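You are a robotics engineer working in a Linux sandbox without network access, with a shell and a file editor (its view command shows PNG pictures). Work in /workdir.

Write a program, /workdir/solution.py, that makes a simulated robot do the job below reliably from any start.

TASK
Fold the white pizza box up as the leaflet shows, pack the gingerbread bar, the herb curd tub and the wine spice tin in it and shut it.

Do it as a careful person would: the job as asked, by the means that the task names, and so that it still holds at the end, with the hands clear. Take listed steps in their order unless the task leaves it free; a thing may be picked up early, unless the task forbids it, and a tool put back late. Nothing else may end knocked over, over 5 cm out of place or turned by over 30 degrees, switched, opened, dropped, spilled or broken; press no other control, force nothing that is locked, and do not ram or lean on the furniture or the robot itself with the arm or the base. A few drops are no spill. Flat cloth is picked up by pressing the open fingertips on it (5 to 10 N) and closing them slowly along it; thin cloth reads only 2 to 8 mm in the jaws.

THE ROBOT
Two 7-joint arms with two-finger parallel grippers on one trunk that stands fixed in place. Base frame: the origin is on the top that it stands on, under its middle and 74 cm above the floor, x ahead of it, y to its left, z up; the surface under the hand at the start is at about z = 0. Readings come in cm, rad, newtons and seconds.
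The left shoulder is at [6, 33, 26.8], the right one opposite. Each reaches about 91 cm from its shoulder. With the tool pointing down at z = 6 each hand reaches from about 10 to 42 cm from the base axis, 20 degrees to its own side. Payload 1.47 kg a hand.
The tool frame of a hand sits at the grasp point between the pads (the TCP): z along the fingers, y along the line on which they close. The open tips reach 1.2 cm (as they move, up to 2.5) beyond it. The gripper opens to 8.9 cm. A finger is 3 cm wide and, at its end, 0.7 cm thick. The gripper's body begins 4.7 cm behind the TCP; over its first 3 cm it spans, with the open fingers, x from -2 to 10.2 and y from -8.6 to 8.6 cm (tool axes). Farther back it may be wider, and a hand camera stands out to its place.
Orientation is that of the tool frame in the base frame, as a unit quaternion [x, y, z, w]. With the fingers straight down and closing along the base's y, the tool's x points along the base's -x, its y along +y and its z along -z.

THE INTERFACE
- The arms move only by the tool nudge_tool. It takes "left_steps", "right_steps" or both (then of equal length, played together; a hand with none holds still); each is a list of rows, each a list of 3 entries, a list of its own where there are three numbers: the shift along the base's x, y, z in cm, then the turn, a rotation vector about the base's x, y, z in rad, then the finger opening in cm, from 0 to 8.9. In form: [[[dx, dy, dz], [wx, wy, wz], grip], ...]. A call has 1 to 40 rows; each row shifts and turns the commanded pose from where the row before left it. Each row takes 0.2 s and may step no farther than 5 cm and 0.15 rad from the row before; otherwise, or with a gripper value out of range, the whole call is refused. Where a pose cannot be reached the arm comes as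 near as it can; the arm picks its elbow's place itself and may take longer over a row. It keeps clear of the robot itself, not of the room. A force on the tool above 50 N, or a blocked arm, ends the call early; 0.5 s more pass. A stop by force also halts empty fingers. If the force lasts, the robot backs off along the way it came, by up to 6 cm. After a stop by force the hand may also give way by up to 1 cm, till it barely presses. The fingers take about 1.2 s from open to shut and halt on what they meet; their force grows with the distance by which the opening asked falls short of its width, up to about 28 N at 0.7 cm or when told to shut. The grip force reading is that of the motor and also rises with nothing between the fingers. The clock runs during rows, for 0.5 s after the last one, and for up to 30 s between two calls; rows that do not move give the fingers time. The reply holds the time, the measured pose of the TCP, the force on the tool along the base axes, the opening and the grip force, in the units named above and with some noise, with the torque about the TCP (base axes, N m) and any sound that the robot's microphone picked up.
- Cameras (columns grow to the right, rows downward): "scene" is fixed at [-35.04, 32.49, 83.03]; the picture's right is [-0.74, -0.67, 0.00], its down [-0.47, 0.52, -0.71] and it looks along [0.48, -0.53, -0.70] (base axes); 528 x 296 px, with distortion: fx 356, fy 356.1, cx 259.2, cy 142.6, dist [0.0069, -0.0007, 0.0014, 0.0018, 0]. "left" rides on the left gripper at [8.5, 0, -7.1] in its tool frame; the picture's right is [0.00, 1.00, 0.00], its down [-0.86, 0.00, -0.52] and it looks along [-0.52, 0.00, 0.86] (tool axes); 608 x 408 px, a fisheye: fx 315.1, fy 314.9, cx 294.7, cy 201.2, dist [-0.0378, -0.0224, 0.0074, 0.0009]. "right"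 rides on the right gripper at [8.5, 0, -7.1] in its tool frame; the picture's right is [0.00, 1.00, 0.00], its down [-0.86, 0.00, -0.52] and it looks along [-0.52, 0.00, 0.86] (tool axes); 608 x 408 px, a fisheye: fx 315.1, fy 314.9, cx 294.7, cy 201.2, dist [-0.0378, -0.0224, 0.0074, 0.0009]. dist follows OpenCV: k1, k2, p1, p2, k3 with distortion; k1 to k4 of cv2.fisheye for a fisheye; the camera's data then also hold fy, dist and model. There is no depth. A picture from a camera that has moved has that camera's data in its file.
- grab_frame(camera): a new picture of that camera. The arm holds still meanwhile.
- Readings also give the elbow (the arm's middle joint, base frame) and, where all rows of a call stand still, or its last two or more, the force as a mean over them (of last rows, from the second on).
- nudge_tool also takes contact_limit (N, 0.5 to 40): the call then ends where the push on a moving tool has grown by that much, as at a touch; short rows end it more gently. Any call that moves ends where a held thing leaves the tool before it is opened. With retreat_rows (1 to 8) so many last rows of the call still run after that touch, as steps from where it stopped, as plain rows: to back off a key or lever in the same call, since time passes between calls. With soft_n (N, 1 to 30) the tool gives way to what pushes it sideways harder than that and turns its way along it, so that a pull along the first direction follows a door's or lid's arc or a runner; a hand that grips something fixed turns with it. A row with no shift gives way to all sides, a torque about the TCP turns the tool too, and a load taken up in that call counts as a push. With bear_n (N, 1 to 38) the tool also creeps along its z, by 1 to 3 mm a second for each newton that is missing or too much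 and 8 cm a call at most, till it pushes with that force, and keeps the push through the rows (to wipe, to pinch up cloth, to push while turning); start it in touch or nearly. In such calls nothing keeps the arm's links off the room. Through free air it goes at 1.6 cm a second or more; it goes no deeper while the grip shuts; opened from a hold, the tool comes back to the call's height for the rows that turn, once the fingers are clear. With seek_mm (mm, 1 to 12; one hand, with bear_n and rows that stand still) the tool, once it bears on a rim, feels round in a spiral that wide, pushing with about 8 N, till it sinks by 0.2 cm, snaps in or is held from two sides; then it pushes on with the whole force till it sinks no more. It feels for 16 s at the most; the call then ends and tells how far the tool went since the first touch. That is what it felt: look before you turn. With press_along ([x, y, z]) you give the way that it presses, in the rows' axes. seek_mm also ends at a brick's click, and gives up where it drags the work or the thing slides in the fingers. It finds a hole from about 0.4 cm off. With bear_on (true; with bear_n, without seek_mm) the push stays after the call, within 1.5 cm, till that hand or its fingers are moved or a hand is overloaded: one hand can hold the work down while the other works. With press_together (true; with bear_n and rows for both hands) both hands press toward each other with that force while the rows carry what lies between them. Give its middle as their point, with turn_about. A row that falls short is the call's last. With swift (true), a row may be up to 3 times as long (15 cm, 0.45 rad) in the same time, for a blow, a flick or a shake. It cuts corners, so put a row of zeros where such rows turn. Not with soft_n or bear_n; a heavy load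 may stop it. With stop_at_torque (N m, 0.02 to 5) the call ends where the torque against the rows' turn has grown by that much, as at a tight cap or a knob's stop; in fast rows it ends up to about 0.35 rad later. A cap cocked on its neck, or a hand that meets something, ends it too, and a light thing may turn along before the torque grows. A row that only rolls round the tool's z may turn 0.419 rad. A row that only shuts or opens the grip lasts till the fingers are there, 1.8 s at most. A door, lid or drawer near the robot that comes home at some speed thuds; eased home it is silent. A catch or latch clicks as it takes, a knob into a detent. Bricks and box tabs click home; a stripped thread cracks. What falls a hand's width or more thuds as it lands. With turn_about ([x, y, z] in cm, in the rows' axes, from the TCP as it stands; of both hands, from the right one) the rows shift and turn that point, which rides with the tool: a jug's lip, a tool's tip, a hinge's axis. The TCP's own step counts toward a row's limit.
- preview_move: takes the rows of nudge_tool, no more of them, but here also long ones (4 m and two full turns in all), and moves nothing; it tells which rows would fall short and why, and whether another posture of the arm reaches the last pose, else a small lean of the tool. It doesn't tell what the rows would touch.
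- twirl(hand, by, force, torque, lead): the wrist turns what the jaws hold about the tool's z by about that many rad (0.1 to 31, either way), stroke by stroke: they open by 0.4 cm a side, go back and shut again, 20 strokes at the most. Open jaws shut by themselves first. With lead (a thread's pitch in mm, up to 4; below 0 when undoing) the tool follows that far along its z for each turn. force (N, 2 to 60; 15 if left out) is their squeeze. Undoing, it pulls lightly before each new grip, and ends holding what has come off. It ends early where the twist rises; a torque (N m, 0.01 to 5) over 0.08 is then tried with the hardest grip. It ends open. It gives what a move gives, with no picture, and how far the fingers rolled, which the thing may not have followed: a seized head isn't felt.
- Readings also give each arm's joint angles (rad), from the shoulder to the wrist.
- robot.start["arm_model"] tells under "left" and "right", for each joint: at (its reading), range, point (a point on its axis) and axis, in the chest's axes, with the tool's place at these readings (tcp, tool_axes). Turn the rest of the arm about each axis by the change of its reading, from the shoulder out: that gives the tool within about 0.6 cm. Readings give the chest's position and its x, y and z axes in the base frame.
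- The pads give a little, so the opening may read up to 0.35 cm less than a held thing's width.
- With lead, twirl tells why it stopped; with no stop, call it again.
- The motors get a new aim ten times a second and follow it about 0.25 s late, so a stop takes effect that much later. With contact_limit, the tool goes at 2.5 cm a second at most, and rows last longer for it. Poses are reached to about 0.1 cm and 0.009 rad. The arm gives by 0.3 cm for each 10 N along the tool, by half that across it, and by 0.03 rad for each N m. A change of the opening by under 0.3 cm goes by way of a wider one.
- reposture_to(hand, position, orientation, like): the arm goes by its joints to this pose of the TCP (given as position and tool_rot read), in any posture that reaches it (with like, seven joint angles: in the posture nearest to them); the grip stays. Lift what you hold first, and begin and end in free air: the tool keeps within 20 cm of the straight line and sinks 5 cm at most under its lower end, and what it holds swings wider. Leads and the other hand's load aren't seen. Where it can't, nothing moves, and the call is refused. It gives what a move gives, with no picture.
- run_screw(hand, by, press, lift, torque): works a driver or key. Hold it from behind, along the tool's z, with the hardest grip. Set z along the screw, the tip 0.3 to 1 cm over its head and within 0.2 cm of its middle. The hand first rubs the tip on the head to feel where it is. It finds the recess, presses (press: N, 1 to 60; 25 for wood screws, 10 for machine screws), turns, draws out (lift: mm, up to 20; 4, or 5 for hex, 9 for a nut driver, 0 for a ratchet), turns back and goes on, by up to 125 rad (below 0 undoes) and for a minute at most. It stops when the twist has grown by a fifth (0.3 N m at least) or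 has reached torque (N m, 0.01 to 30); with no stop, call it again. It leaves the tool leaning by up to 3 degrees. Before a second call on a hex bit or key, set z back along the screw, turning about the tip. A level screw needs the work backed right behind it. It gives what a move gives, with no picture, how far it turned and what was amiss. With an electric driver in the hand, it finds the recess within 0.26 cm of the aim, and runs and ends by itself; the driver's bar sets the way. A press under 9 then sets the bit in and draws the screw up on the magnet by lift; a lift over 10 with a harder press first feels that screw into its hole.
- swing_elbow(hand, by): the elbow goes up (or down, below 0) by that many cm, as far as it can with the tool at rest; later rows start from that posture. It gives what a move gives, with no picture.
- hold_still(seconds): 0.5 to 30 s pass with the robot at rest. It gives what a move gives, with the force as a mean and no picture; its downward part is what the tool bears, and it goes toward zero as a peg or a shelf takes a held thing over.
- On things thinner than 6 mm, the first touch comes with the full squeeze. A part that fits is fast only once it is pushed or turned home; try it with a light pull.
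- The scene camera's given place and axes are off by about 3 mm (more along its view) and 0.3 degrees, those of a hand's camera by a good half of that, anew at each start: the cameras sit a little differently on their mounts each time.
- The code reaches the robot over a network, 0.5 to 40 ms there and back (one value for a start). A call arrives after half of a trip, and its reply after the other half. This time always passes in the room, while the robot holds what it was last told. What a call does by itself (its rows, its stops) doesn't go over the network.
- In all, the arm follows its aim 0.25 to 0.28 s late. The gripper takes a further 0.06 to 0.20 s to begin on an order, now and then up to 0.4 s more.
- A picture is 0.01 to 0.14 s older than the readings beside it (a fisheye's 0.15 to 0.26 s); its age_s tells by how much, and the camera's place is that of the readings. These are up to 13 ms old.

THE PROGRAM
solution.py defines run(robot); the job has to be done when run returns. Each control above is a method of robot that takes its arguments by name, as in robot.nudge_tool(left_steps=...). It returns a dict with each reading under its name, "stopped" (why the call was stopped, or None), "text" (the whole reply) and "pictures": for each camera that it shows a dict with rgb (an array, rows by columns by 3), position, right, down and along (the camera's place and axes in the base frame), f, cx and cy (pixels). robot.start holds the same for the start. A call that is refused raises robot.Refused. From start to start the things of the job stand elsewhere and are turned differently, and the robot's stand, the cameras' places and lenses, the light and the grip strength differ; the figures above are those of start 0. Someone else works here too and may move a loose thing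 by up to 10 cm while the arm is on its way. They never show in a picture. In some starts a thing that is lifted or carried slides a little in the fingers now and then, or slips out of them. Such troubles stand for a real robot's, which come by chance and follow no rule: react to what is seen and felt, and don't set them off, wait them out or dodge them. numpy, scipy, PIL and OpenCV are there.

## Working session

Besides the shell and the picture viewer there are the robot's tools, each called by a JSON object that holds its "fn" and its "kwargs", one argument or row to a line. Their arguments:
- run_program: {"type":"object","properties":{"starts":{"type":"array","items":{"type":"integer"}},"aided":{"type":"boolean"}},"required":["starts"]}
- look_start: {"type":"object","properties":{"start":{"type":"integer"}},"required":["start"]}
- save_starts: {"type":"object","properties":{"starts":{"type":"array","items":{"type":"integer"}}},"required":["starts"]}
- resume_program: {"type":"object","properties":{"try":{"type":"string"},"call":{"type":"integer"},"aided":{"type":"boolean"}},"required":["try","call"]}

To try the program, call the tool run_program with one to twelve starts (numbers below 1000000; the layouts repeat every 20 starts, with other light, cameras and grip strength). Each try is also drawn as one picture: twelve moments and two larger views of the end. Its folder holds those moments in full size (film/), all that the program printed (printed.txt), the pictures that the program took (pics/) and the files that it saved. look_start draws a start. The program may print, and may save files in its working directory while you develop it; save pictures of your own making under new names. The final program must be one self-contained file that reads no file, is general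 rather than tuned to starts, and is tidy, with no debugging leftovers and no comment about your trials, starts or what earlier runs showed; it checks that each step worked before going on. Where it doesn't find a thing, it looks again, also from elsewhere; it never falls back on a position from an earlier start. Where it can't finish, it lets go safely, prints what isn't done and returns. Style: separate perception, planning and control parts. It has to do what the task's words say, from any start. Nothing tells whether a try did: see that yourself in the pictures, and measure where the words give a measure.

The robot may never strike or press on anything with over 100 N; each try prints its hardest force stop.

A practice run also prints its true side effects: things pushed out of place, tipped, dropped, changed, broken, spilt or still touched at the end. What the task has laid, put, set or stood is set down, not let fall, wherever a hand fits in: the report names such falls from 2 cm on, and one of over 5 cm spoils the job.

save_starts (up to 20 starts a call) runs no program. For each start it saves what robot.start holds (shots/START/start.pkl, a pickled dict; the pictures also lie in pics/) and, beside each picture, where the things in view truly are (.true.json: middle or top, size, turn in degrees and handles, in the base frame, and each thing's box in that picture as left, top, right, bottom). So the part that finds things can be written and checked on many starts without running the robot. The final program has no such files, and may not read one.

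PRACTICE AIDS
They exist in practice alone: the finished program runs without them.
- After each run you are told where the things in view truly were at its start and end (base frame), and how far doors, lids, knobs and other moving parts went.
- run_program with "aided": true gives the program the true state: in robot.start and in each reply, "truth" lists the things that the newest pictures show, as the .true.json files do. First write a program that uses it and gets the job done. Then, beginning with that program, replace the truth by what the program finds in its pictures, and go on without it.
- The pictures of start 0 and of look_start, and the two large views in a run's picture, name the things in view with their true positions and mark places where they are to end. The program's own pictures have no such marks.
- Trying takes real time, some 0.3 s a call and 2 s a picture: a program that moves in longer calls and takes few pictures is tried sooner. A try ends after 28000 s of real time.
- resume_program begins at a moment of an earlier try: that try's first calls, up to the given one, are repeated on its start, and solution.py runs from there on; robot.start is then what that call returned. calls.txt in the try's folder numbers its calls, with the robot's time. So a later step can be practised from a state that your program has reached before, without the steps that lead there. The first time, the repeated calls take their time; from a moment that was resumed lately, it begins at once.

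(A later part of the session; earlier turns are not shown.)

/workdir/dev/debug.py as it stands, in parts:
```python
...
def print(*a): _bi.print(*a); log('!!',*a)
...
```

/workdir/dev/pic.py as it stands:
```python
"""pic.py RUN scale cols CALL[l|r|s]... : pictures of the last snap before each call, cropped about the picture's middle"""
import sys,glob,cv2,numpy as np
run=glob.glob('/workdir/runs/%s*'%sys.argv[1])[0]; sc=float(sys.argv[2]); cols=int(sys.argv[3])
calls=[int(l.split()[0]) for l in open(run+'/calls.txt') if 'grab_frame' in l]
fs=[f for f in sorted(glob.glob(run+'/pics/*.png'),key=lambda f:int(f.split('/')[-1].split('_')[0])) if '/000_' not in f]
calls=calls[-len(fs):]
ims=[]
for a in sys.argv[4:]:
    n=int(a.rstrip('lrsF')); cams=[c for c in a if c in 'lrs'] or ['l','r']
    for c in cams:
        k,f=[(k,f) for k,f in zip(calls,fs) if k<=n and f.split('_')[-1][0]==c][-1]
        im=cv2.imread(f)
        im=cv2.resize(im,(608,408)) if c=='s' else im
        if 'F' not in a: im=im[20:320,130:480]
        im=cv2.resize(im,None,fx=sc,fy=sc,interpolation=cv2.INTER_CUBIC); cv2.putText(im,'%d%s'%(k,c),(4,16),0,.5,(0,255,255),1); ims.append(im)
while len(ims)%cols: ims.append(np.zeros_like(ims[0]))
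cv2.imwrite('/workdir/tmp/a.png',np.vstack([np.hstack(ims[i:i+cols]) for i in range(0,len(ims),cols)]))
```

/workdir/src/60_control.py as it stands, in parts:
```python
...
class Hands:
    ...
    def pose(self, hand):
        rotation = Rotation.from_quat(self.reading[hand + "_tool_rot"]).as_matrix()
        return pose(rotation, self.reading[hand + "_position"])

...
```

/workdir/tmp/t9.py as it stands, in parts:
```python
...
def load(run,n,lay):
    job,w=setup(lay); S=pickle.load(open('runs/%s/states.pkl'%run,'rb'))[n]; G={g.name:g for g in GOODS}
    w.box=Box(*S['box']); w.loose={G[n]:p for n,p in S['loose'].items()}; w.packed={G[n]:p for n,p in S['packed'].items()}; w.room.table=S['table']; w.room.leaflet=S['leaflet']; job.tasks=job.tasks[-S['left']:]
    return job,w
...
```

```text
truly, parts that move: white pizza box left back ear turns from 90 (shut) to 0 (open) degrees: 0 at the start, -78.9 to 161.4 on the way, 89.5 at the end; white pizza box left front ear turns from 90 (shut) to 0 (open) degrees: -0 at the start, -78.9 to 163.1 on the way, 89.6 at the end; white pizza box left lid wing turns from 90 (shut) to 0 (open) degrees: 0 at the start, 0 to 125.7 on the way, 87.7 at the end; white pizza box inner wall turns from 90 (shut) to 0 (open) degrees: 0 at the start, 0 to 107.2 on the way, 96.3 at the end; white pizza box left side turns from 90 (shut) to 0 (open) degrees: 0 at the start, 0 to 161.6 on the way, 89.6 at the end; white pizza box wall top turns from 90 (shut) to 0 (open) degrees: -0 at the start, -0 to 97.1 on the way, 82.7 at the end; white pizza box front wall turns from 90 (shut) to 0 (open) degrees: -0 at the start, -0.1 to 90.6 on the way, 89.4 at the end; white pizza box back wall turns from 90 (shut) to 0 (open) degrees: -0 at the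 start, -2.7 to 90.5 on the way, 88.1 at the end

start 113: the program ran to its end; ended at 1695 s after 830 calls; force stops 0; side effects: pb spice was dropped, not set down; picture: runs/073_start113/film.png
truly, at the start (base frame, cm): white pizza box middle [19.1, 12.8, 0.2], turned -178.0 degrees; gingerbread bar middle [31.0, -40.8, 1.0], turned -171.0 degrees; white pizza box inside top [19.1, 12.7, 0.3], turned -178.0 degrees; herb curd tub middle [17.6, 39.7, 1.3], turned 80.0 degrees; wine spice tin middle [44.2, 28.0, 1.1], turned -83.0 degrees; leaflet middle [46.5, -6.1, 13.3], turned -85.0 degrees; white pizza box left back ear middle [29.9, 2.1, 0.2], turned to 0.0 degrees (shut 90.0, open 0.0); white pizza box left lid wing middle [29.2, -8.9, 0.2], turned to 0.0 degrees (shut 90.0, open 0.0); white pizza box left side middle [29.7, 13.1, 0.2], turned to 0.0 degrees (shut 90.0, open 0.0); white pizza box lid middle [19.7, -8.8, 0.2], turned to 0.0 degrees (shut 90.0, open 0.0); white pizza box back wall middle [19.4, 1.8, 0.2], turned to -0.0 degrees (shut 90.0, open 0.0); white pizza box left front ear middle [29.3, 24.3, 0.2], turned to -0.0 degrees (shut 90.0, open 0.0); white pizza box lid flap middle [19.9, -18.9, 0.2], turned to 0.0 degrees (shut 90.0, open 0.0); white pizza box inner wall middle [18.7, 29.3, 0.2], turned to 0.0 degrees (shut 90.0, open 0.0); white pizza box right lid wing middle [10.1, -9.4, 0.2], turned to 0.0 degrees (shut 90.0, open 0.0); white pizza box wall top middle [18.7, 26.6, 0.2], turned to -0.0 degrees (shut 90.0, open 0.0)
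truly, at the end (base frame, cm): white pizza box middle [15.9, 7.8, 0.2], turned -180.0 degrees; gingerbread bar middle [16.1, 3.2, 1.3], turned 0.0 degrees; white pizza box inside top [15.9, 7.6, 0.3], turned -180.0 degrees; herb curd tub middle [12.5, 10.5, 1.6], turned 79.0 degrees; wine spice tin middle [26.9, 30.5, 1.1], turned -71.0 degrees; white pizza box lid flap middle [16.0, -15.1, 16.9], turned to 57.0 degrees (shut 90.0, open 0.0); white pizza box left lid wing middle [24.5, -9.2, 10.2], turned to 63.3 degrees (shut 90.0, open 0.0); white pizza box wall top middle [15.9, 16.1, 5.0], turned to 83.1 degrees (shut 90.0, open 0.0); white pizza box lid middle [16.0, -10.3, 8.9], turned to 15.6 degrees (shut 90.0, open 0.0); white pizza box left side middle [24.1, 7.8, 2.6], turned to 89.9 degrees (shut 90.0, open 0.0); white pizza box right lid wing middle [7.6, -9.2, 10.3], turned to 67.0 degrees (shut 90.0, open 0.0); white pizza box left back ear middle [21.4, -0.7, 2.6], turned to 85.1 degrees (shut 90.0, open 0.0); white pizza box inner wall middle [15.9, 15.8, 2.7], turned to 96.0 degrees (shut 90.0, open 0.0); white pizza box front wall middle [15.9, 16.5, 2.6], turned to 89.4 degrees (shut 90.0, open 0.0); white pizza box right side middle [7.8, 7.7, 2.6], turned to 90.0 degrees (shut 90.0, open 0.0); white pizza box right back ear middle [10.5, -0.8, 2.5], turned to 85.3 degrees (shut 90.0, open 0.0)
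truly, parts that move: white pizza box left back ear turns from 90 (shut) to 0 (open) degrees: 0 at the start, -78.9 to 162 on the way, 85.1 at the end; white pizza box left lid wing turns from 90 (shut) to 0 (open) degrees: 0 at the start, 0 to 124.1 on the way, 63.3 at the end; white pizza box left side turns from 90 (shut) to 0 (open) degrees: 0 at the start, 0 to 161.4 on the way, 89.9 at the end; white pizza box lid turns from 90 (shut) to 0 (open) degrees: 0 at the start, -1.5 to 43.3 on the way, 15.6 at the end; white pizza box back wall turns from 90 (shut) to 0 (open) degrees: -0 at the start, -0 to 90.5 on the way, 33.1 at the end; white pizza box left front ear turns from 90 (shut) to 0 (open) degrees: -0 at the start, -78.8 to 161.9 on the way, 89.6 at the end; white pizza box lid flap turns from 90 (shut) to 0 (open) degrees: 0 at the start, -9.8 to 112.4 on the way, 57 at the end; white pizza box inner wall turns from 90 (shut) to 0 (open) degrees: 0 at the start, 0 to 109.3 on the way, 96 at the end
Could not fold in the left front ear, as the herb curd tub has been moved.
Could not fold in the right wing, as stopped in row 15 (right hand): the arm was blocked (forearm on something outside); the commanded pose is now the measured one.
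Could not pack the gingerbread bar, as there is no room to carry the gingerbread bar.
Could not pack the gingerbread bar, as there is no room to carry the gingerbread bar.
Could not pack the gingerbread bar, as there is no room to carry the gingerbread bar.
Could not pack the gingerbread bar, as there is no room to carry the gingerbread bar.
Could not pack the wine spice tin, as an arm could not reach its pose.
Could not pack the wine spice tin, as there is no room to carry the wine spice tin.
Could not pack the wine spice tin, as there is no room to carry the wine spice tin.
Could not pack the wine spice tin, as there is no room to carry the wine spice tin.
Could not pack the wine spice tin, as there is no room to carry the wine spice tin.
Could not pack the wine spice tin, as there is no room to carry the wine spice tin.
Could not pack the wine spice tin, as stopped in row 13 (right hand): the force on the tool changed by as much as was asked; the commanded pose now lies on the row's line, as far along as the tool got.
Could not pack the wine spice tin, as there is no room to carry the wine spice tin.
Stopped, as the wine spice tin does not get into the box. Not done: packing the wine spice tin, tucking the lid in, pressing the lid shut.

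start 108: the program ran to its end; ended at 1366 s after 775 calls; force stops 0; side effects: none; picture: runs/073_start108/film.png
truly, at the start (base frame, cm): white pizza box middle [10.6, -14.9, 0.2], turned -175.0 degrees; gingerbread bar middle [16.3, -57.3, 1.0], turned -49.0 degrees; white pizza box inside top [10.6, -15.1, 0.3], turned -175.0 degrees; herb curd tub middle [24.3, 17.0, 1.3], turned -111.0 degrees; wine spice tin middle [29.6, 6.4, 1.1], turned -75.0 degrees; leaflet middle [40.6, -24.4, 13.3], turned -94.0 degrees; white pizza box left front ear middle [20.2, -2.9, 0.2], turned to -0.0 degrees (shut 90.0, open 0.0); white pizza box left lid wing middle [21.9, -36.0, 0.2], turned to 0.0 degrees (shut 90.0, open 0.0); white pizza box left side middle [21.1, -14.1, 0.2], turned to 0.0 degrees (shut 90.0, open 0.0); white pizza box lid flap middle [13.2, -46.5, 0.2], turned to 0.0 degrees (shut 90.0, open 0.0); white pizza box lid middle [12.4, -36.5, 0.2], turned to 0.0 degrees (shut 90.0, open 0.0); white pizza box left back ear middle [22.0, -25.0, 0.2], turned to 0.0 degrees (shut 90.0, open 0.0)
truly, at the end (base frame, cm): white pizza box wall top middle [28.7, 31.3, 5.0], turned to 81.2 degrees (shut 90.0, open 0.0); white pizza box lid flap middle [28.9, 30.7, 3.3], turned to 91.6 degrees (shut 90.0, open 0.0); white pizza box back wall middle [33.2, 14.9, 2.6], turned to 90.5 degrees (shut 90.0, open 0.0); white pizza box front wall middle [28.6, 31.6, 2.6], turned to 89.5 degrees (shut 90.0, open 0.0); white pizza box lid middle [31.1, 22.8, 5.1], turned to 88.6 degrees (shut 90.0, open 0.0); white pizza box left side middle [38.8, 25.4, 2.6], turned to 89.8 degrees (shut 90.0, open 0.0); white pizza box right side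 middle [23.1, 21.1, 2.6], turned to 89.5 degrees (shut 90.0, open 0.0); leaflet middle [40.5, -24.6, 13.3], turned -94.0 degrees
truly, parts that move: white pizza box left front ear turns from 90 (shut) to 0 (open) degrees: -0 at the start, -78.9 to 162.9 on the way, 89.6 at the end; white pizza box left lid wing turns from 90 (shut) to 0 (open) degrees: 0 at the start, 0 to 123.4 on the way, 87.8 at the end; white pizza box left side turns from 90 (shut) to 0 (open) degrees: 0 at the start, 0 to 161.2 on the way, 89.8 at the end; white pizza box lid flap turns from 90 (shut) to 0 (open) degrees: 0 at the start, -10.3 to 125.7 on the way, 91.6 at the end; white pizza box lid turns from 90 (shut) to 0 (open) degrees: 0 at the start, -1.5 to 88.6 on the way, 88.6 at the end; white pizza box left back ear turns from 90 (shut) to 0 (open) degrees: 0 at the start, -78.9 to 160 on the way, 90 at the end; white pizza box inner wall turns from 90 (shut) to 0 (open) degrees: 0 at the start, 0 to 108.1 on the way, 97.9 at the end; white pizza box front wall turns from 90 (shut) to 0 (open) degrees: -0 at the start, -0.1 to 90.6 on the way, 89.5 at the end

start 115: the program ran to its end; ended at 1498 s after 811 calls; force stops 1, the hardest at 50 N; side effects: none; picture: runs/073_start115/film.png
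truly, at the start (base frame, cm): white pizza box middle [12.1, -15.9, 0.2], turned -177.0 degrees; gingerbread bar middle [24.2, -55.0, 1.0], turned 142.0 degrees; white pizza box inside top [12.1, -16.1, 0.3], turned -177.0 degrees; herb curd tub middle [24.0, 20.5, 1.3], turned 103.0 degrees; wine spice tin middle [23.3, 12.0, 1.1], turned -163.0 degrees; leaflet middle [42.8, -24.2, 13.3], turned -85.0 degrees; white pizza box left front ear middle [22.0, -4.1, 0.2], turned to -0.0 degrees (shut 90.0, open 0.0); white pizza box left side middle [22.6, -15.3, 0.2], turned to 0.0 degrees (shut 90.0, open 0.0); white pizza box left back ear middle [23.2, -26.3, 0.2], turned to 0.0 degrees (shut 90.0, open 0.0); white pizza box front wall middle [11.4, -4.8, 0.2], turned to -0.0 degrees (shut 90.0, open 0.0); white pizza box wall top middle [11.3, -2.1, 0.2], turned to -0.0 degrees (shut 90.0, open 0.0); white pizza box inner wall middle [11.1, 0.6, 0.2], turned to 0.0 degrees (shut 90.0, open 0.0); white pizza box left lid wing middle [22.9, -37.2, 0.2], turned to 0.0 degrees (shut 90.0, open 0.0); white pizza box lid flap middle [13.9, -47.5, 0.2], turned to 0.0 degrees (shut 90.0, open 0.0); white pizza box back wall middle [12.7, -26.9, 0.2], turned to -0.0 degrees (shut 90.0, open 0.0); white pizza box lid middle [13.3, -37.5, 0.2], turned to 0.0 degrees (shut 90.0, open 0.0)
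truly, at the end (base frame, cm): white pizza box middle [26.2, 20.0, 0.2], turned -90.0 degrees; leaflet middle [42.9, -24.3, 13.3], turned -85.0 degrees; white pizza box right lid wing middle [43.5, 11.4, 10.0], turned to 63.1 degrees (shut 90.0, open 0.0)
truly, parts that move: white pizza box left front ear turns from 90 (shut) to 0 (open) degrees: -0 at the start, -78.9 to 160.9 on the way, 89.6 at the end; white pizza box left side turns from 90 (shut) to 0 (open) degrees: 0 at the start, 0 to 161.2 on the way, 89.7 at the end; white pizza box left back ear turns from 90 (shut) to 0 (open) degrees: 0 at the start, -78.9 to 163.1 on the way, 84.6 at the end; white pizza box front wall turns from 90 (shut) to 0 (open) degrees: -0 at the start, -0.1 to 90.6 on the way, 89.5 at the end; white pizza box wall top turns from 90 (shut) to 0 (open) degrees: -0 at the start, -0.2 to 96.9 on the way, 81.2 at the end; white pizza box inner wall turns from 90 (shut) to 0 (open) degrees: 0 at the start, 0 to 107.5 on the way, 97.9 at the end; white pizza box left lid wing turns from 90 (shut) to 0 (open) degrees: 0 at the start, 0 to 124.2 on the way, 63.5 at the end; white pizza box lid flap turns from 90 (shut) to 0 (open) degrees: 0 at the start, -8.6 to 113.4 on the way, 57.5 at the end
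Could not lift the left side, as stopped in row 5 (right hand): the force on the tool passed its limit at 50 N (the readings are from after the stop); the commanded pose is now the measured one.
Could not pack the wine spice tin, as the load slipped out of the fingers.
Stopped, as the wine spice tin is not to be found. Not done: packing the wine spice tin, tucking the lid in, pressing the lid shut.
```

```bash
cd /workdir; ls runs/073_start104/ runs/073_start104/pics | head -12; head -c 600 runs/073_start104/pics/004_left.json 2>/dev/null || true; sed -n 55,125p runs/073_start104/calls.txt | awk '{printf "%s:%s:%s ", $1,$2,substr($4,1,3)}'; grep -n "def side_step" -A22 src/40_motions.py; sed -n 1,110p src/40_motions.py
```

```text
runs/073_start104/:
calls.txt
film
film.png
pics
printed.txt
solution.py

runs/073_start104/pics:
000_left.json
000_left.png
000_right.json
55:139.2:rep 56:140.2:hol 57:140.2:gra 58:140.2:gra 59:140.3:gra 60:153.7:rep 61:156.8:rep 62:157.8:hol 63:157.8:gra 64:157.8:gra 65:157.8:gra 66:162.0:nud 67:164.3:nud 68:165.2:nud 69:167.2:nud 70:169.1:nud 71:172.5:rep 72:174.3:rep 73:175.3:hol 74:175.3:gra 75:175.4:gra 76:175.4:gra 77:183.1:rep 78:185.6:rep 79:186.6:hol 80:186.6:gra 81:186.6:gra 82:186.6:gra 83:190.9:nud 84:193.2:nud 85:194.4:nud 86:196.5:nud 87:198.6:nud 88:201.2:rep 89:202.5:rep 90:203.5:hol 91:203.5:gra 92:203.5:gra 93:203.5:gra 94:213.4:rep 95:217.5:rep 96:218.5:hol 97:218.5:gra 98:218.6:gra 99:218.6:gra 100:222.8:nud 101:225.1:nud 102:226.3:nud 103:228.5:nud 104:230.4:nud 105:234.7:rep 106:237.8:rep 107:238.8:hol 108:238.8:gra 109:238.8:gra 110:238.8:gra 111:249.3:rep 112:252.5:rep 113:254.8:rep 114:255.8:hol 115:255.8:gra 116:255.8:gra 117:255.8:gra 118:259.9:nud 119:262.2:nud 120:263.1:nud 121:265.1:nud 122:267.2:nud 123:270.6:rep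 124:273.3:rep 125:276.0:rep 349:def side_step(sx, box):
350-    """A flat side is peeled off the table first, with the holder in line with the push."""
351-    name, casts = side_of(sx), []
352-    if box.angles[name] < 9:
353-        for y in (-4.5, 0, 4.5):
354-            helpers = holders([(-sx * x, 0.8 * y) for x in (1.5, 3)], [-sx * a * X for a in (8, 18)])
355-            casts += either_way([side_peel(sx, y, s * Y) for s in SIGNS], helpers)
356-        return Step(f"lift the {name}", "peel", casts, [{name: 10}, {name: 52}],
357-                    [{name: 19}, {}], {name: 12})
358-    for y in (-4.5, 4.5):
359-        spots = [(-sx * x, -np.sign(y) * across) for x, across in ((5.5, 1), (4.5, 4), (2.5, 5))]
360-        helpers = holders(spots, [0 * Z, -10 * sx * X, -10 * np.sign(y) * Y])
361-        casts += either_way([SideFold(sx, y, s * Y, box.angles[name]) for s in SIGNS], helpers)
362-    ears = [ear_of(sx, sy) for sy in SIGNS]
363-    return Step(f"fold up the {name}", "fold_side", casts, [{name: 10}, {name: 60}, {name: 140}],
364-                [{name: 92, **dict.fromkeys(ears, -40)}, {name: 76, **dict.fromkeys(ears, -15)}, {name: 55}, {}],
365-                {name: 10, **dict.fromkeys(ears, 10)})
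366-
367-
368-def ear_step(sx, sy, box):
369-    name = ear_of(sx, sy)
370-    workers = [EarFold(sx, sy, camera) for camera in (X, -X, Y, -Y)]
371-    helpers = holders([(0, -6.5 * sy), (0, -11 * sy), (-4 * sx, -5 * sy), (0, 10 + 12 * (sy > 0))])


# ======================================================================================
# Planning: what one hand can do to the box, in the box frame
# ======================================================================================

class Motion:
    """Its keys are the ways that span it, from the one it hovers at to the one it leaves at.

    It may touch the panels in touches, and cost is what speaks against it at any place.
    """
    keys = ()
    touches = ()
    cost = 0.0

    @cached_property
    def trail(self):
        """The keys, with more ways between those that lie far apart."""
        ways = self.keys[:1]
        for start, end in zip(self.keys, self.keys[1:]):
            offset, turn = difference(start.pose, end.pose)
            count = int((length(offset) + 12 * length(turn)) / 10) + 1
            ways += [Way(each, end.grip) for each in between(start.pose, end.pose, count)]
        return ways


def slope(angle):
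    """The direction that rises from Y by this angle."""
    return vec(0, cos(angle), sin(angle))


def lid_point(back, lid, along, inward=0.0):
    """A point so far along the lid from its hinge, and so far off its inner face."""
    return (vec(0, END_Y, CARD / 2) + WALL * slope(back) + along * slope(back + lid)
            + inward * slope(back + lid + 90))


def finger_corner(point, rotation, toward):
    """The way that puts on a point the wide edge of the closed fingers that faces a direction."""
    return tip_at(point, rotation, along=FINGER_THICKNESS * np.sign(rotation[:, 1] @ toward))


class Press(Motion):
    """Closed fingers that hold a flat panel down."""

    def __init__(self, x, y, camera, lean=0 * Z, cost=0.0):
        rotation = down(camera, lean)
        lowest = PAD_HALF_WIDTH * abs(rotation[2, 0]) + FINGER_THICKNESS * abs(rotation[2, 1])
        self.contact = tip_at(vec(x, y, CARD + lowest), rotation)
        self.keys = [self.contact.backed(8), self.contact]
        self.cost = cost + length(lean) / 40


class PadStroke(Motion):
    """The pad of the outer finger at a panel's free edge, in the plane across a hinge."""

    def __init__(self, hinge, outward, camera):
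        self.hinge, self.outward = hinge, outward
        self.rotation = down(camera, 6 * outward)

    def at(self, out, up, grip):
        along = np.sign(self.rotation[:, 1] @ self.outward) * grip / 2
        return tip_at(self.hinge + out * self.outward + up * Z, self.rotation, grip, along=along)


class Peel(PadStroke):
    """Pushes on the edge of a flat panel and lifts it by friction, which breaks its crease.

    The arc lists the angles that the edge goes through, with the slack that it is given there.
    """

    def __init__(self, hinge, outward, camera, reach, grip, push, arc, touches):
        super().__init__(hinge, outward, camera)
        self.reach, self.grip, self.push, self.arc, self.touches = reach, grip, push, arc, touches
        self.start = reach + 0.9
        self.keys = [self.at(self.start, 8, grip), self.at(self.start, 0, grip),
                     self.lift(reach - 1, 0)[-1], self.at(self.start, 8, grip)]

    def lift(self, out, up):
        return [self.at((out + slack) * cos(angle), up + (out + slack) * sin(angle), self.grip)
                for angle, slack in self.arc]

    def leave(self):
        return [self.at(self.reach - 0.9, 3.8, self.grip), self.at(self.start, 3.6, self.grip)]


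def side_peel(sx, y, camera):
    arc = ((4, 0), (14, -0.1), (28, -0.1), (42, -0.05), (52, 0))
    return Peel(vec(sx * SIDE_X, y, 0), sx * X, camera, WALL, 4.5, 14, arc, [side_of(sx)])


def front_peel(x, camera):
    arc = ((3, 0), (10, 0), (20, 0.05), (30, 0.1), (40, 0.15), (50, 0.25), (60, 0.3))
    return Peel(vec(x, -13.85, 0), -Y, camera, 5.15, 5.0, 12, arc, FRONT)


class SideFold(PadStroke):
    """Straddles the edge of a lifted side and takes it far past upright, to spring back to upright."""

    def __init__(self, sx, y, camera, now):
        super().__init__(vec(sx * SIDE_X, y, 0), sx * X, camera)
        self.touches = [side_of(sx), ear_of(sx, -1), ear_of(sx, 1)]
        if now < 32:
            self.rise = [self.at(out, up, 3.5) for out, up in (
                (5.6, 0.55), (4.6, 0.55), (4.15, 1.2), (3.75, 1.8), (3.35, 2.3), (2.8, 2.8), (2.1, 3.1))]
        else:
            self.rise = [self.at(WALL * cos(now) + 1.6, WALL * sin(now) - 1.7, 3.5)]
        self.keys = [self.rise[0].shifted(7.5 * Z), self.rise[0], self.face(90), self.face(165), self.at(1.2, 8, 2.5)]
        self.rise += [self.face(angle) for angle in (75, 90, 105, 120, 130, 140, 150, 158) if angle > now]
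```

```bash
cd /workdir && cat > dev/where.py <<'E'
"""where.py RUN a b : tool tips at the pictures between two calls"""
import sys,glob,json,numpy as np
np.set_printoptions(precision=1,suppress=True)
run=glob.glob('/workdir/runs/%s*'%sys.argv[1])[0]
calls=[int(l.split()[0]) for l in open(run+'/calls.txt') if 'grab_frame' in l]
fs=[f for f in sorted(glob.glob(run+'/pics/*.png'),key=lambda f:int(f.split('/')[-1].split('_')[0])) if '/000_' not in f]
for k,f in zip(calls,fs):
    if int(sys.argv[2])<=k<=int(sys.argv[3]) and 'scene' not in f:
        j=json.load(open(f.replace('.png','.json'))); r,d,a=(np.array(j[x]) for x in('right','down','along'))
        x=-.857*d-.515*a; z=-.515*d+.857*a; p=np.array(j['position'])-8.5*x+7.1*z+2.44*z
        if p[2]<22 or len(sys.argv)>4: print(k,f.split('_')[-1][0],'tip',p,'x',x,'z',z)
E
python3 dev/where.py 073_start104 10 175; echo; python3 dev/where.py 073_start107 10 120; echo;  python3 dev/where.py 073_start118 10 182; echo; python3 dev/where.py 073_start115 10 50;  python3 dev/pic.py 073_start104 0.85 3 65lF 65rF 65sF 118lF 118rF 118sF
```

```text
19 l tip [25.  -9.3  8.2] x [-0. -1. -0.] z [-0.1  0.  -1. ]
20 r tip [ 8.  -9.5  8.4] x [-0.9  0.  -0.3] z [ 0.3 -0.  -1. ]
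45 l tip [18.9  2.5  8.4] x [ 1. -0. -0.] z [-0. -0. -1.]
46 r tip [18.6 -9.4  8.3] x [-1.  0.  0.] z [-0. -0. -1.]
63 l tip [22.1  4.1  8.4] x [ 0.1  1.  -0. ] z [-0. -0. -1.]
64 r tip [10.9 -6.8  8.3] x [ 1.  -0.1 -0. ] z [-0.  0. -1.]
80 l tip [12.7  5.7  8.3] x [ 1.  -0.1 -0. ] z [-0. -0. -1.]
81 r tip [21.3 -7.2  8.3] x [ 1.  -0.1 -0. ] z [-0.  0. -1.]
97 l tip [14.3  6.3  8.4] x [-0.1 -1.  -0. ] z [-0.  0. -1.]
98 r tip [22.5 -6.9  8.3] x [ 0.1  1.  -0. ] z [-0. -0. -1.]
115 l tip [25.9  5.3  8.4] x [-0.2 -1.  -0. ] z [-0.  0. -1.]
116 r tip [14.1 -4.7  8.3] x [ 0.2  1.  -0. ] z [-0. -0. -1.]
133 l tip [25.5  0.6  8.4] x [ 1.  -0.2 -0. ] z [-0.  0. -1.]
134 r tip [ 22.8 -14.1   8.3] x [-1.   0.2  0. ] z [-0. -0. -1.]
150 l tip [46.   5.5  8.3] x [-0.5 -0.9 -0. ] z [-0.1  0.  -1. ]
151 r tip [26.3  6.1  8.4] x [-0.9  0.4 -0.2] z [ 0.2 -0.1 -1. ]

18 l tip [ 12.7 -10.2   8.5] x [-1.   0.2 -0.1] z [ 0.1 -0.  -1. ]
19 r tip [ 28.5 -12.2   8.1] x [ 0.2  1.  -0. ] z [-0.1  0.  -1. ]
44 l tip [14.1  2.2  8.4] x [-0.2 -1.  -0. ] z [ 0.  0. -1.]
45 r tip [ 21.8 -11.4   8.3] x [ 1.  -0.2 -0. ] z [-0.  0. -1.]
61 l tip [14.5  2.3  8.4] x [ 1.  -0.2 -0. ] z [-0.  0. -1.]
62 r tip [ 22.4 -11.4   8.3] x [-1.   0.2 -0. ] z [ 0.  0. -1.]
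78 l tip [14.9  2.5  8.3] x [ 0.2  1.  -0. ] z [ 0. -0. -1.]
79 r tip [ 22.7 -11.2   8.3] x [0.2 1.  0. ] z [-0.  0. -1.]
95 l tip [ 13.9 -11.4   8.5] x [-0.9  0.3 -0.2] z [ 0.2 -0.1 -1. ]
96 r tip [ 33.5 -12.9   8.2] x [0.3 0.9 0. ] z [-0.1  0.  -1. ]
120 l tip [ 28.2 -15.8   8.2] x [-0.3 -0.9 -0. ] z [-0.  0. -1.]

17 l tip [25.9 17.5  8.4] x [-1.   0.1 -0. ] z [ 0.  0. -1.]
18 r tip [29.8 -0.1  8.3] x [-1.   0.1  0. ] z [-0.  0. -1.]
34 l tip [25.3 10.5  8.4] x [ 0.1  1.  -0. ] z [-0. -0. -1.]
35 r tip [29.8 -1.   8.4] x [-0.1 -1.  -0. ] z [-0.  0. -1.]
51 l tip [25.4  9.1  8.4] x [-0.1 -1.  -0. ] z [ 0.  0. -1.]
52 r tip [29.2 -8.5  8.4] x [-0.1 -1.  -0. ] z [-0.  0. -1.]
68 l tip [ 14.  -10.8   8.5] x [-0.9  0.1 -0.3] z [ 0.3 -0.  -1. ]
69 r tip [ 29.6 -12.8   8.2] x [-0.1 -1.  -0. ] z [-0.1  0.  -1. ]
94 l tip [16.  -2.2  8.4] x [ 1.  -0.1 -0. ] z [-0.  0. -1.]
95 r tip [ 30.  -12.6   8.3] x [-0.1 -1.  -0. ] z [-0.1  0.  -1. ]
120 r tip [ 37.7 -39.7   7.5] x [-0.2  0.9  0.2] z [-0.   0.2 -1. ]
123 r tip [ 37.7 -39.7   7.5] x [-0.2  0.9  0.2] z [-0.   0.2 -1. ]

17 l tip [16.3  0.3  8.4] x [ 1.   0.1 -0. ] z [-0.  0. -1.]
18 r tip [ 22.3 -10.4   8.3] x [ 1.   0.1 -0. ] z [-0.  0. -1.]
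35 l tip [25.1 -9.9  8.2] x [ 0.1  1.  -0. ] z [-0.1  0.  -1. ]
36 r tip [ 9.6 -9.3  8.4] x [-0.9  0.1 -0.3] z [ 0.3 -0.  -0.9]
```

View /workdir/tmp/a.png

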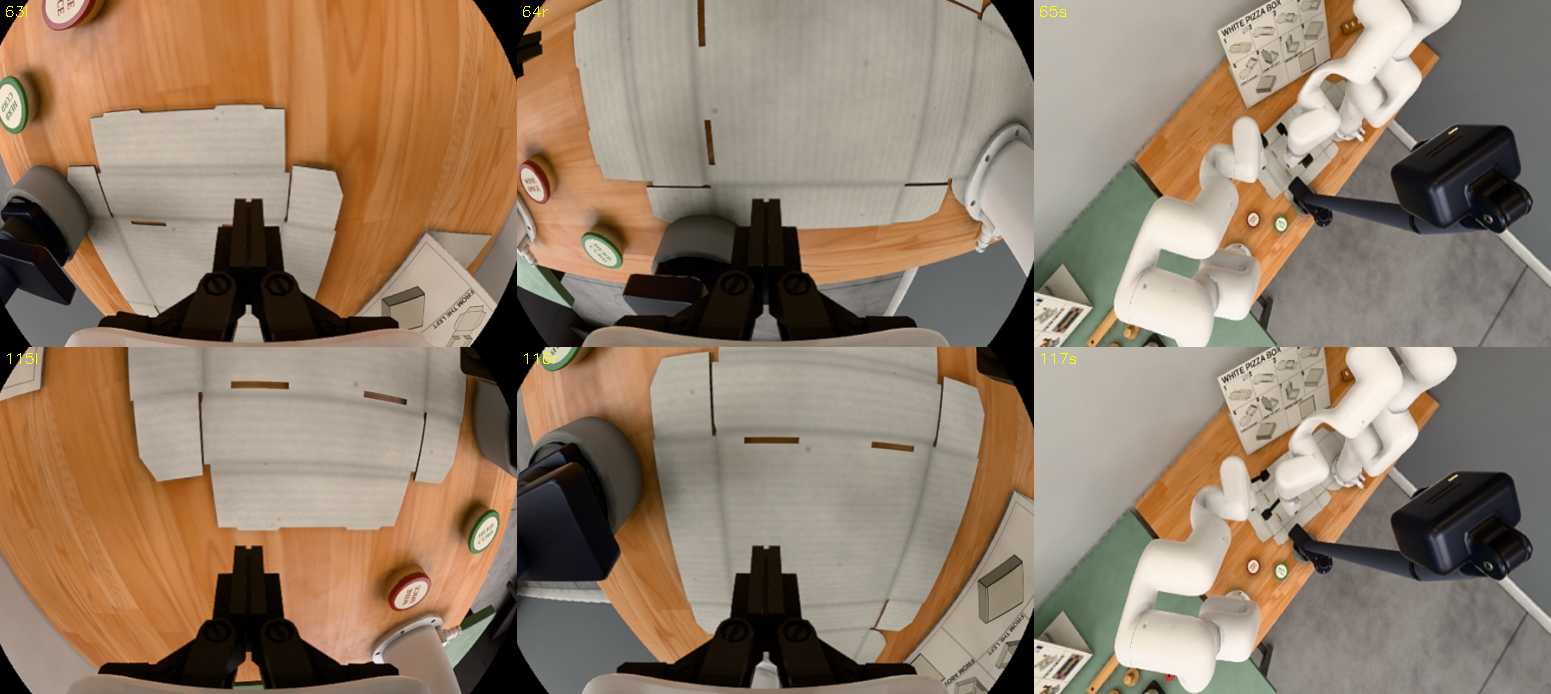

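```bash
cd /workdir && python3 dev/where.py 073_start117 230 420; sed -n 110,188p src/40_motions.py; sed -n 372,400p src/40_motions.py
```

```text
248 l tip [30.2 -0.   8.2] x [-0.  1. -0.] z [-0. -0. -1.]
266 l tip [31.9 14.6  8.4] x [ 0.5  0.9 -0. ] z [-0. -0. -1.]
267 r tip [11.  11.1  7.7] x [-0.9  0.5  0. ] z [-0.  0. -1.]
287 l tip [38.6 25.1  8.1] x [-0.9  0.5 -0. ] z [-0.1 -0.1 -1. ]
288 r tip [29.1 10.6  8.3] x [-0.9  0.5 -0. ] z [ 0.  0. -1.]
314 l tip [40.8 28.9  7.3] x [ 0.5  0.9 -0.1] z [-0.1 -0.1 -1. ]
315 r tip [20.4  6.8  8.4] x [-0.8  0.5 -0.3] z [ 0.2 -0.1 -1. ]
343 l tip [32.1 33.5  7.3] x [ 0.5  0.9 -0.1] z [ 0.1 -0.2 -1. ]
344 r tip [23.6  4.7  8.5] x [ 0.8 -0.5 -0.3] z [-0.2  0.1 -1. ]
373 l tip [40.  28.7  7.3] x [ 0.5  0.9 -0.1] z [-0.1 -0.1 -1. ]
374 r tip [20.   6.2  8.4] x [-0.8  0.5 -0.3] z [ 0.2 -0.1 -1. ]
404 l tip [39.3 28.3  7.3] x [ 0.5  0.9 -0.1] z [-0.2 -0.1 -1. ]
405 r tip [19.4  5.8  8.4] x [-0.8  0.5 -0.3] z [ 0.2 -0.1 -1. ]

    def face(self, angle):
        radius = 3.9 + 0.02 * max(angle - 158, 0)
        return self.at(radius * cos(angle) + 0.15 * sin(angle),
                       0.15 + radius * sin(angle) - 0.15 * cos(angle), 2.5)


class EarFold(Motion):
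    """Closed fingers that swing an ear far in, so that it springs back to square."""

    def __init__(self, sx, sy, camera):
        self.sx, self.sy, self.rotation = sx, sy, down(camera)
        self.touches = [ear_of(sx, sy), side_of(sx)]
        self.cost = abs(camera @ Y)
        self.swing = [self.at(angle) for angle in range(-68, 164, 11)]
        self.release = [self.at(angle) for angle in (147, 129, 111, 93, 75)]
        self.keys = [self.swing[0].shifted(6.5 * Z), self.swing[0], self.at(70), self.swing[-1],
                     self.at(75).shifted(6.5 * Z)]

    def at(self, angle):
        along = cos(angle) * self.sy * Y - sin(angle) * self.sx * X
        behind = sin(angle) * self.sy * Y + cos(angle) * self.sx * X
        clear = np.abs(behind @ self.rotation) @ (PAD_HALF_WIDTH, FINGER_THICKNESS, 0) + CARD / 2
        return tip_at(vec(self.sx * SIDE_X, self.sy * EAR_Y, 1.2) + 4 * along + clear * behind, self.rotation)


class FrontRoll(Motion):
    """The narrow side of the closed fingers rolls the front wall over the ears, into its slots."""

    touches = [*FRONT, ear_of(-1, -1), ear_of(1, -1)]

    def __init__(self, sx, tilt):
        def at(x, out, up, lean, edge, tilted=0):
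            rotation = down(-Y, -lean * Y + tilted * X)
            return tip_at(vec(sx * x, -END_Y - out, up), rotation, across=edge * PAD_HALF_WIDTH)

        self.cost = abs(tilt) / 40
        self.rise = [at(4.4, out, up, 8, -1, tilt) for out, up in (
            (11.85, 0.45), (9.6, 0.45), (9, 1.8), (8.3, 3.1), (6.6, 5), (4.3, 6.4))]
        self.rise += [at(3, 1.5, 7.2, 8, -1, tilt), at(2, -1, 7.6, 8, -1)]
        self.roll = [at(1, -2.6, 7.3, 10, -1), at(1, -3.9, 6.4, 12, -1)]
        self.roll += [at(1, out, up, lean, 1) for out, up, lean in (
            (-3.7, 5.7, 12), (-3.6, 4.6, 10), (-3.2, 3.3, 6), (-2.5, 2.3, 2), (-2.6, 1.6, 0),
            (-2.7, 0.8, 0), (-2.6, 0.45, 0))]
        self.shove = [at(1, out, 0.45, 0, 1) for out in (-1.6, -0.8, -0.2, 0.3, 0.8, 1.3)]
        self.leave = [at(1, -2.5, 0.8, 0, 1), at(1, -3.5, 4, 0, 1), at(1, -3.5, 7, 6, 1)]
        self.keys = [self.rise[0].shifted(7 * Z), self.rise[0], self.rise[-1], self.roll[2],
                     self.roll[3], self.roll[-1], self.on_rim(sx, 8)]

    @staticmethod
    def on_rim(x, height):
        return tip_at(vec(x, -8.2, height), down(-Y))


def tilted(way, tilt):
    """A way that rides with the tray as that is tipped onto its front edge."""
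    return way.carried(turn_about(-8.8 * Y, X, tilt))


class SideGrip(Motion):
    """Pinches an upright side from above, to slide the box."""

    def __init__(self, sx, y, camera):
        self.grasp = tip_at(vec(sx * SIDE_X, y, 2.2), down(camera))
        self.keys = [self.grasp.shifted(6 * Z).opened(3.5), self.grasp.opened(3.5)]
        self.touches = [side_of(sx)]
        self.cost = abs(y) / 20


class TrayTilt(Motion):
    """Pinches the front wall to tip the tray, which lifts the flap, and then holds the base."""

    TILT = 20
    WIDE = 7.0

    def __init__(self, sx, camera):
        fingers = -cos(10) * Z - sin(10) * sx * X
        self.grasp = tip_at(vec(4.5 * sx, -8.3, 1.6), pointing(fingers, camera))
        self.above = self.grasp.shifted(8 * Z).opened(self.WIDE)
    return Step(f"fold in the {name}", "fold_ear", either_way(workers, helpers), [{}],
                [{name: 82}, {name: 50}, {name: 10}, {}], {name: 12, side_of(sx): 4})


def front_folds(*angles):
    return dict(zip(FRONT, angles))


def front_step(box):
    """The flat front wall is curled first, so that the fingers can get under it."""
    if box.height_of("inner wall") < 0.9:
        casts = [cast for sx in SIGNS for cast in either_way(
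            [front_peel(4.4 * sx, s * X) for s in SIGNS], holders([(3.5 * sx, 0), (3.5 * sx, 5)]))]
        return Step("lift the front wall", "peel", casts, [front_folds(5, 40, 0)],
                    [front_folds(2, 8, 8), {}], front_folds(3, 8, 8))
    casts = [cast for sx in SIGNS for cast in either_way(
        [FrontRoll(sx, tilt) for tilt in (-8, 0, 8)],
        holders([(0, 7.5), (-2 * sx, 7.5)], [0 * Z, 10 * Y, 15 * X, -15 * X]))]
    return Step("roll the front wall into its slots", "roll_front", casts,
                [front_folds(10, 0, 0), front_folds(50, 10, 10), front_folds(90, 20, 20)],
                [front_folds(90, 83, 96), front_folds(40, 50, 35), front_folds(20, 50, 30),
                 front_folds(30, 15, 15), {}],
                front_folds(8, 8, 8))


def lid_folds(*angles):
    return dict(zip(LID_CHAIN, angles))
```

```bash
cd /workdir && sed -n 283,345p runs/073_start117/calls.txt | awk '{printf "%s:%s:%s ", $1,$2,substr($4,1,3)}'; python3 dev/pic.py 073_start117 1.3 4 289l 316l 345l 375l 310l 339l 339r 369l
```

```text
283:536.7:rep 284:538.2:nud 285:540.2:rep 286:541.2:hol 287:541.3:gra 288:541.3:gra 289:541.3:gra 290:545.2:nud 291:547.8:nud 292:549.5:nud 293:550.8:nud 294:552.2:nud 295:553.3:nud 296:554.6:nud 297:558.2:nud 298:559.9:nud 299:561.8:nud 300:563.1:nud 301:565.1:nud 302:566.4:nud 303:568.4:nud 304:570.5:rep 305:572.3:rep 306:573.9:nud 307:574.9:hol 308:574.9:gra 309:574.9:gra 310:575.0:gra 311:579.7:rep 312:582.2:rep 313:583.2:hol 314:583.2:gra 315:583.3:gra 316:583.3:gra 317:587.5:nud 318:590.2:nud 319:591.9:nud 320:593.9:nud 321:595.4:nud 322:596.7:nud 323:600.0:nud 324:608.6:nud 325:612.5:nud 326:614.2:nud 327:615.8:nud 328:617.3:nud 329:618.6:nud 330:622.4:nud 331:624.3:nud 332:625.2:nud 333:627.2:nud 334:629.5:rep 335:632.0:rep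 336:633.0:hol 337:633.0:gra 338:633.1:gra 339:633.1:gra 340:641.6:rep 341:646.6:rep 342:647.6:hol 343:647.7:gra 344:647.7:gra 345:647.7:gra 
```

View /workdir/tmp/a.png

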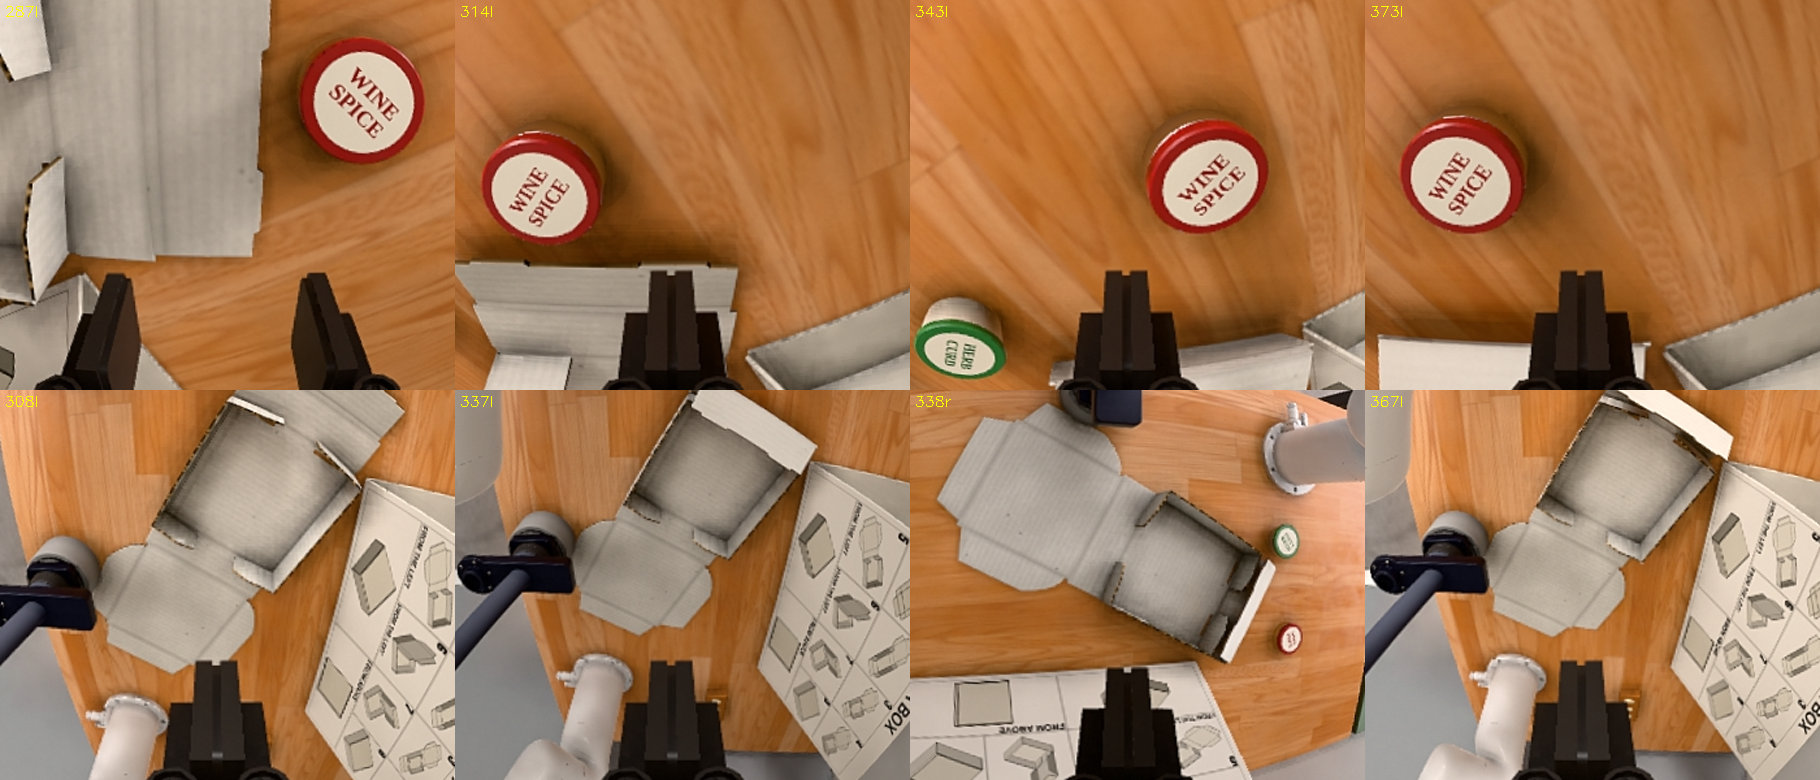

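```bash
cd /workdir && tail -95 runs/073_start115/calls.txt | head -50 | awk '{printf "%s:%s ", $1,substr($4,1,3)}'; echo; python3 dev/where.py 073_start115 690 760; python3 - <<'E'
import cv2,glob
f=sorted(glob.glob('/workdir/runs/073_start115/film/*'))[-1]; print(f)
im=cv2.imread('/workdir/runs/073_start115/film.png'); print(im.shape); cv2.imwrite('/workdir/tmp/b.png',im[im.shape[0]*3//5:])
E
```

```text
717:gra 718:gra 719:gra 720:hol 721:gra 722:nud 723:nud 724:nud 725:nud 726:nud 727:hol 728:gra 729:gra 730:gra 731:nud 732:nud 733:nud 734:hol 735:gra 736:rep 737:nud 738:nud 739:hol 740:gra 741:gra 742:gra 743:rep 744:nud 745:hol 746:gra 747:gra 748:gra 749:hol 750:gra 751:nud 752:nud 753:nud 754:nud 755:nud 756:rep 757:rep 758:hol 759:gra 760:gra 761:gra 762:rep 763:rep 764:hol 765:gra 766:gra 
700 r tip [30.1 19.2  8.2] x [-0.9 -0.5 -0. ] z [-0.  0. -1.]
717 l tip [44.  31.9  7.8] x [ 0.   0.9 -0.4] z [ 0.  -0.4 -0.9]
721 l tip [44.  31.9  7.8] x [ 0.   0.9 -0.4] z [ 0.  -0.4 -0.9]
728 l tip [23.7 17.2  8.4] x [ 0.  -0.9 -0.4] z [ 0.   0.4 -0.9]
735 l tip [23.6 17.2  8.1] x [ 0.  -0.9 -0.4] z [ 0.   0.4 -0.9]
746 l tip [53.9 32.1  7.8] x [-0.5  0.8 -0.4] z [ 0.2 -0.4 -0.9]
750 l tip [53.9 32.1  7.8] x [-0.5  0.8 -0.4] z [ 0.2 -0.4 -0.9]
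/workdir/runs/073_start115/film/11_1498s.png
(1000, 1280, 3)
```

View /workdir/tmp/b.png

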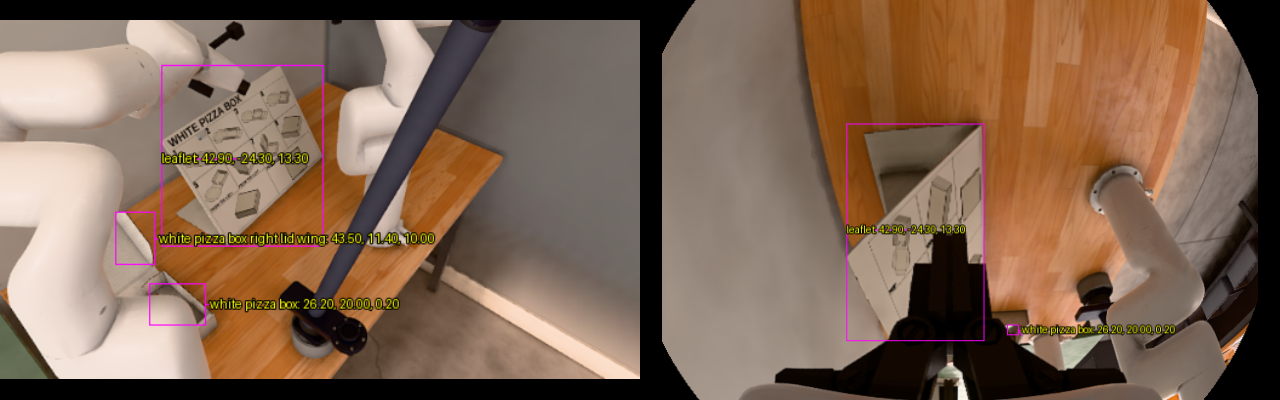

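```bash
cd /workdir && python3 dev/pic.py 073_start115 0.9 3 750lF 760lF 760rF 766lF 766rF 790lF
```

```text
(no output)
```

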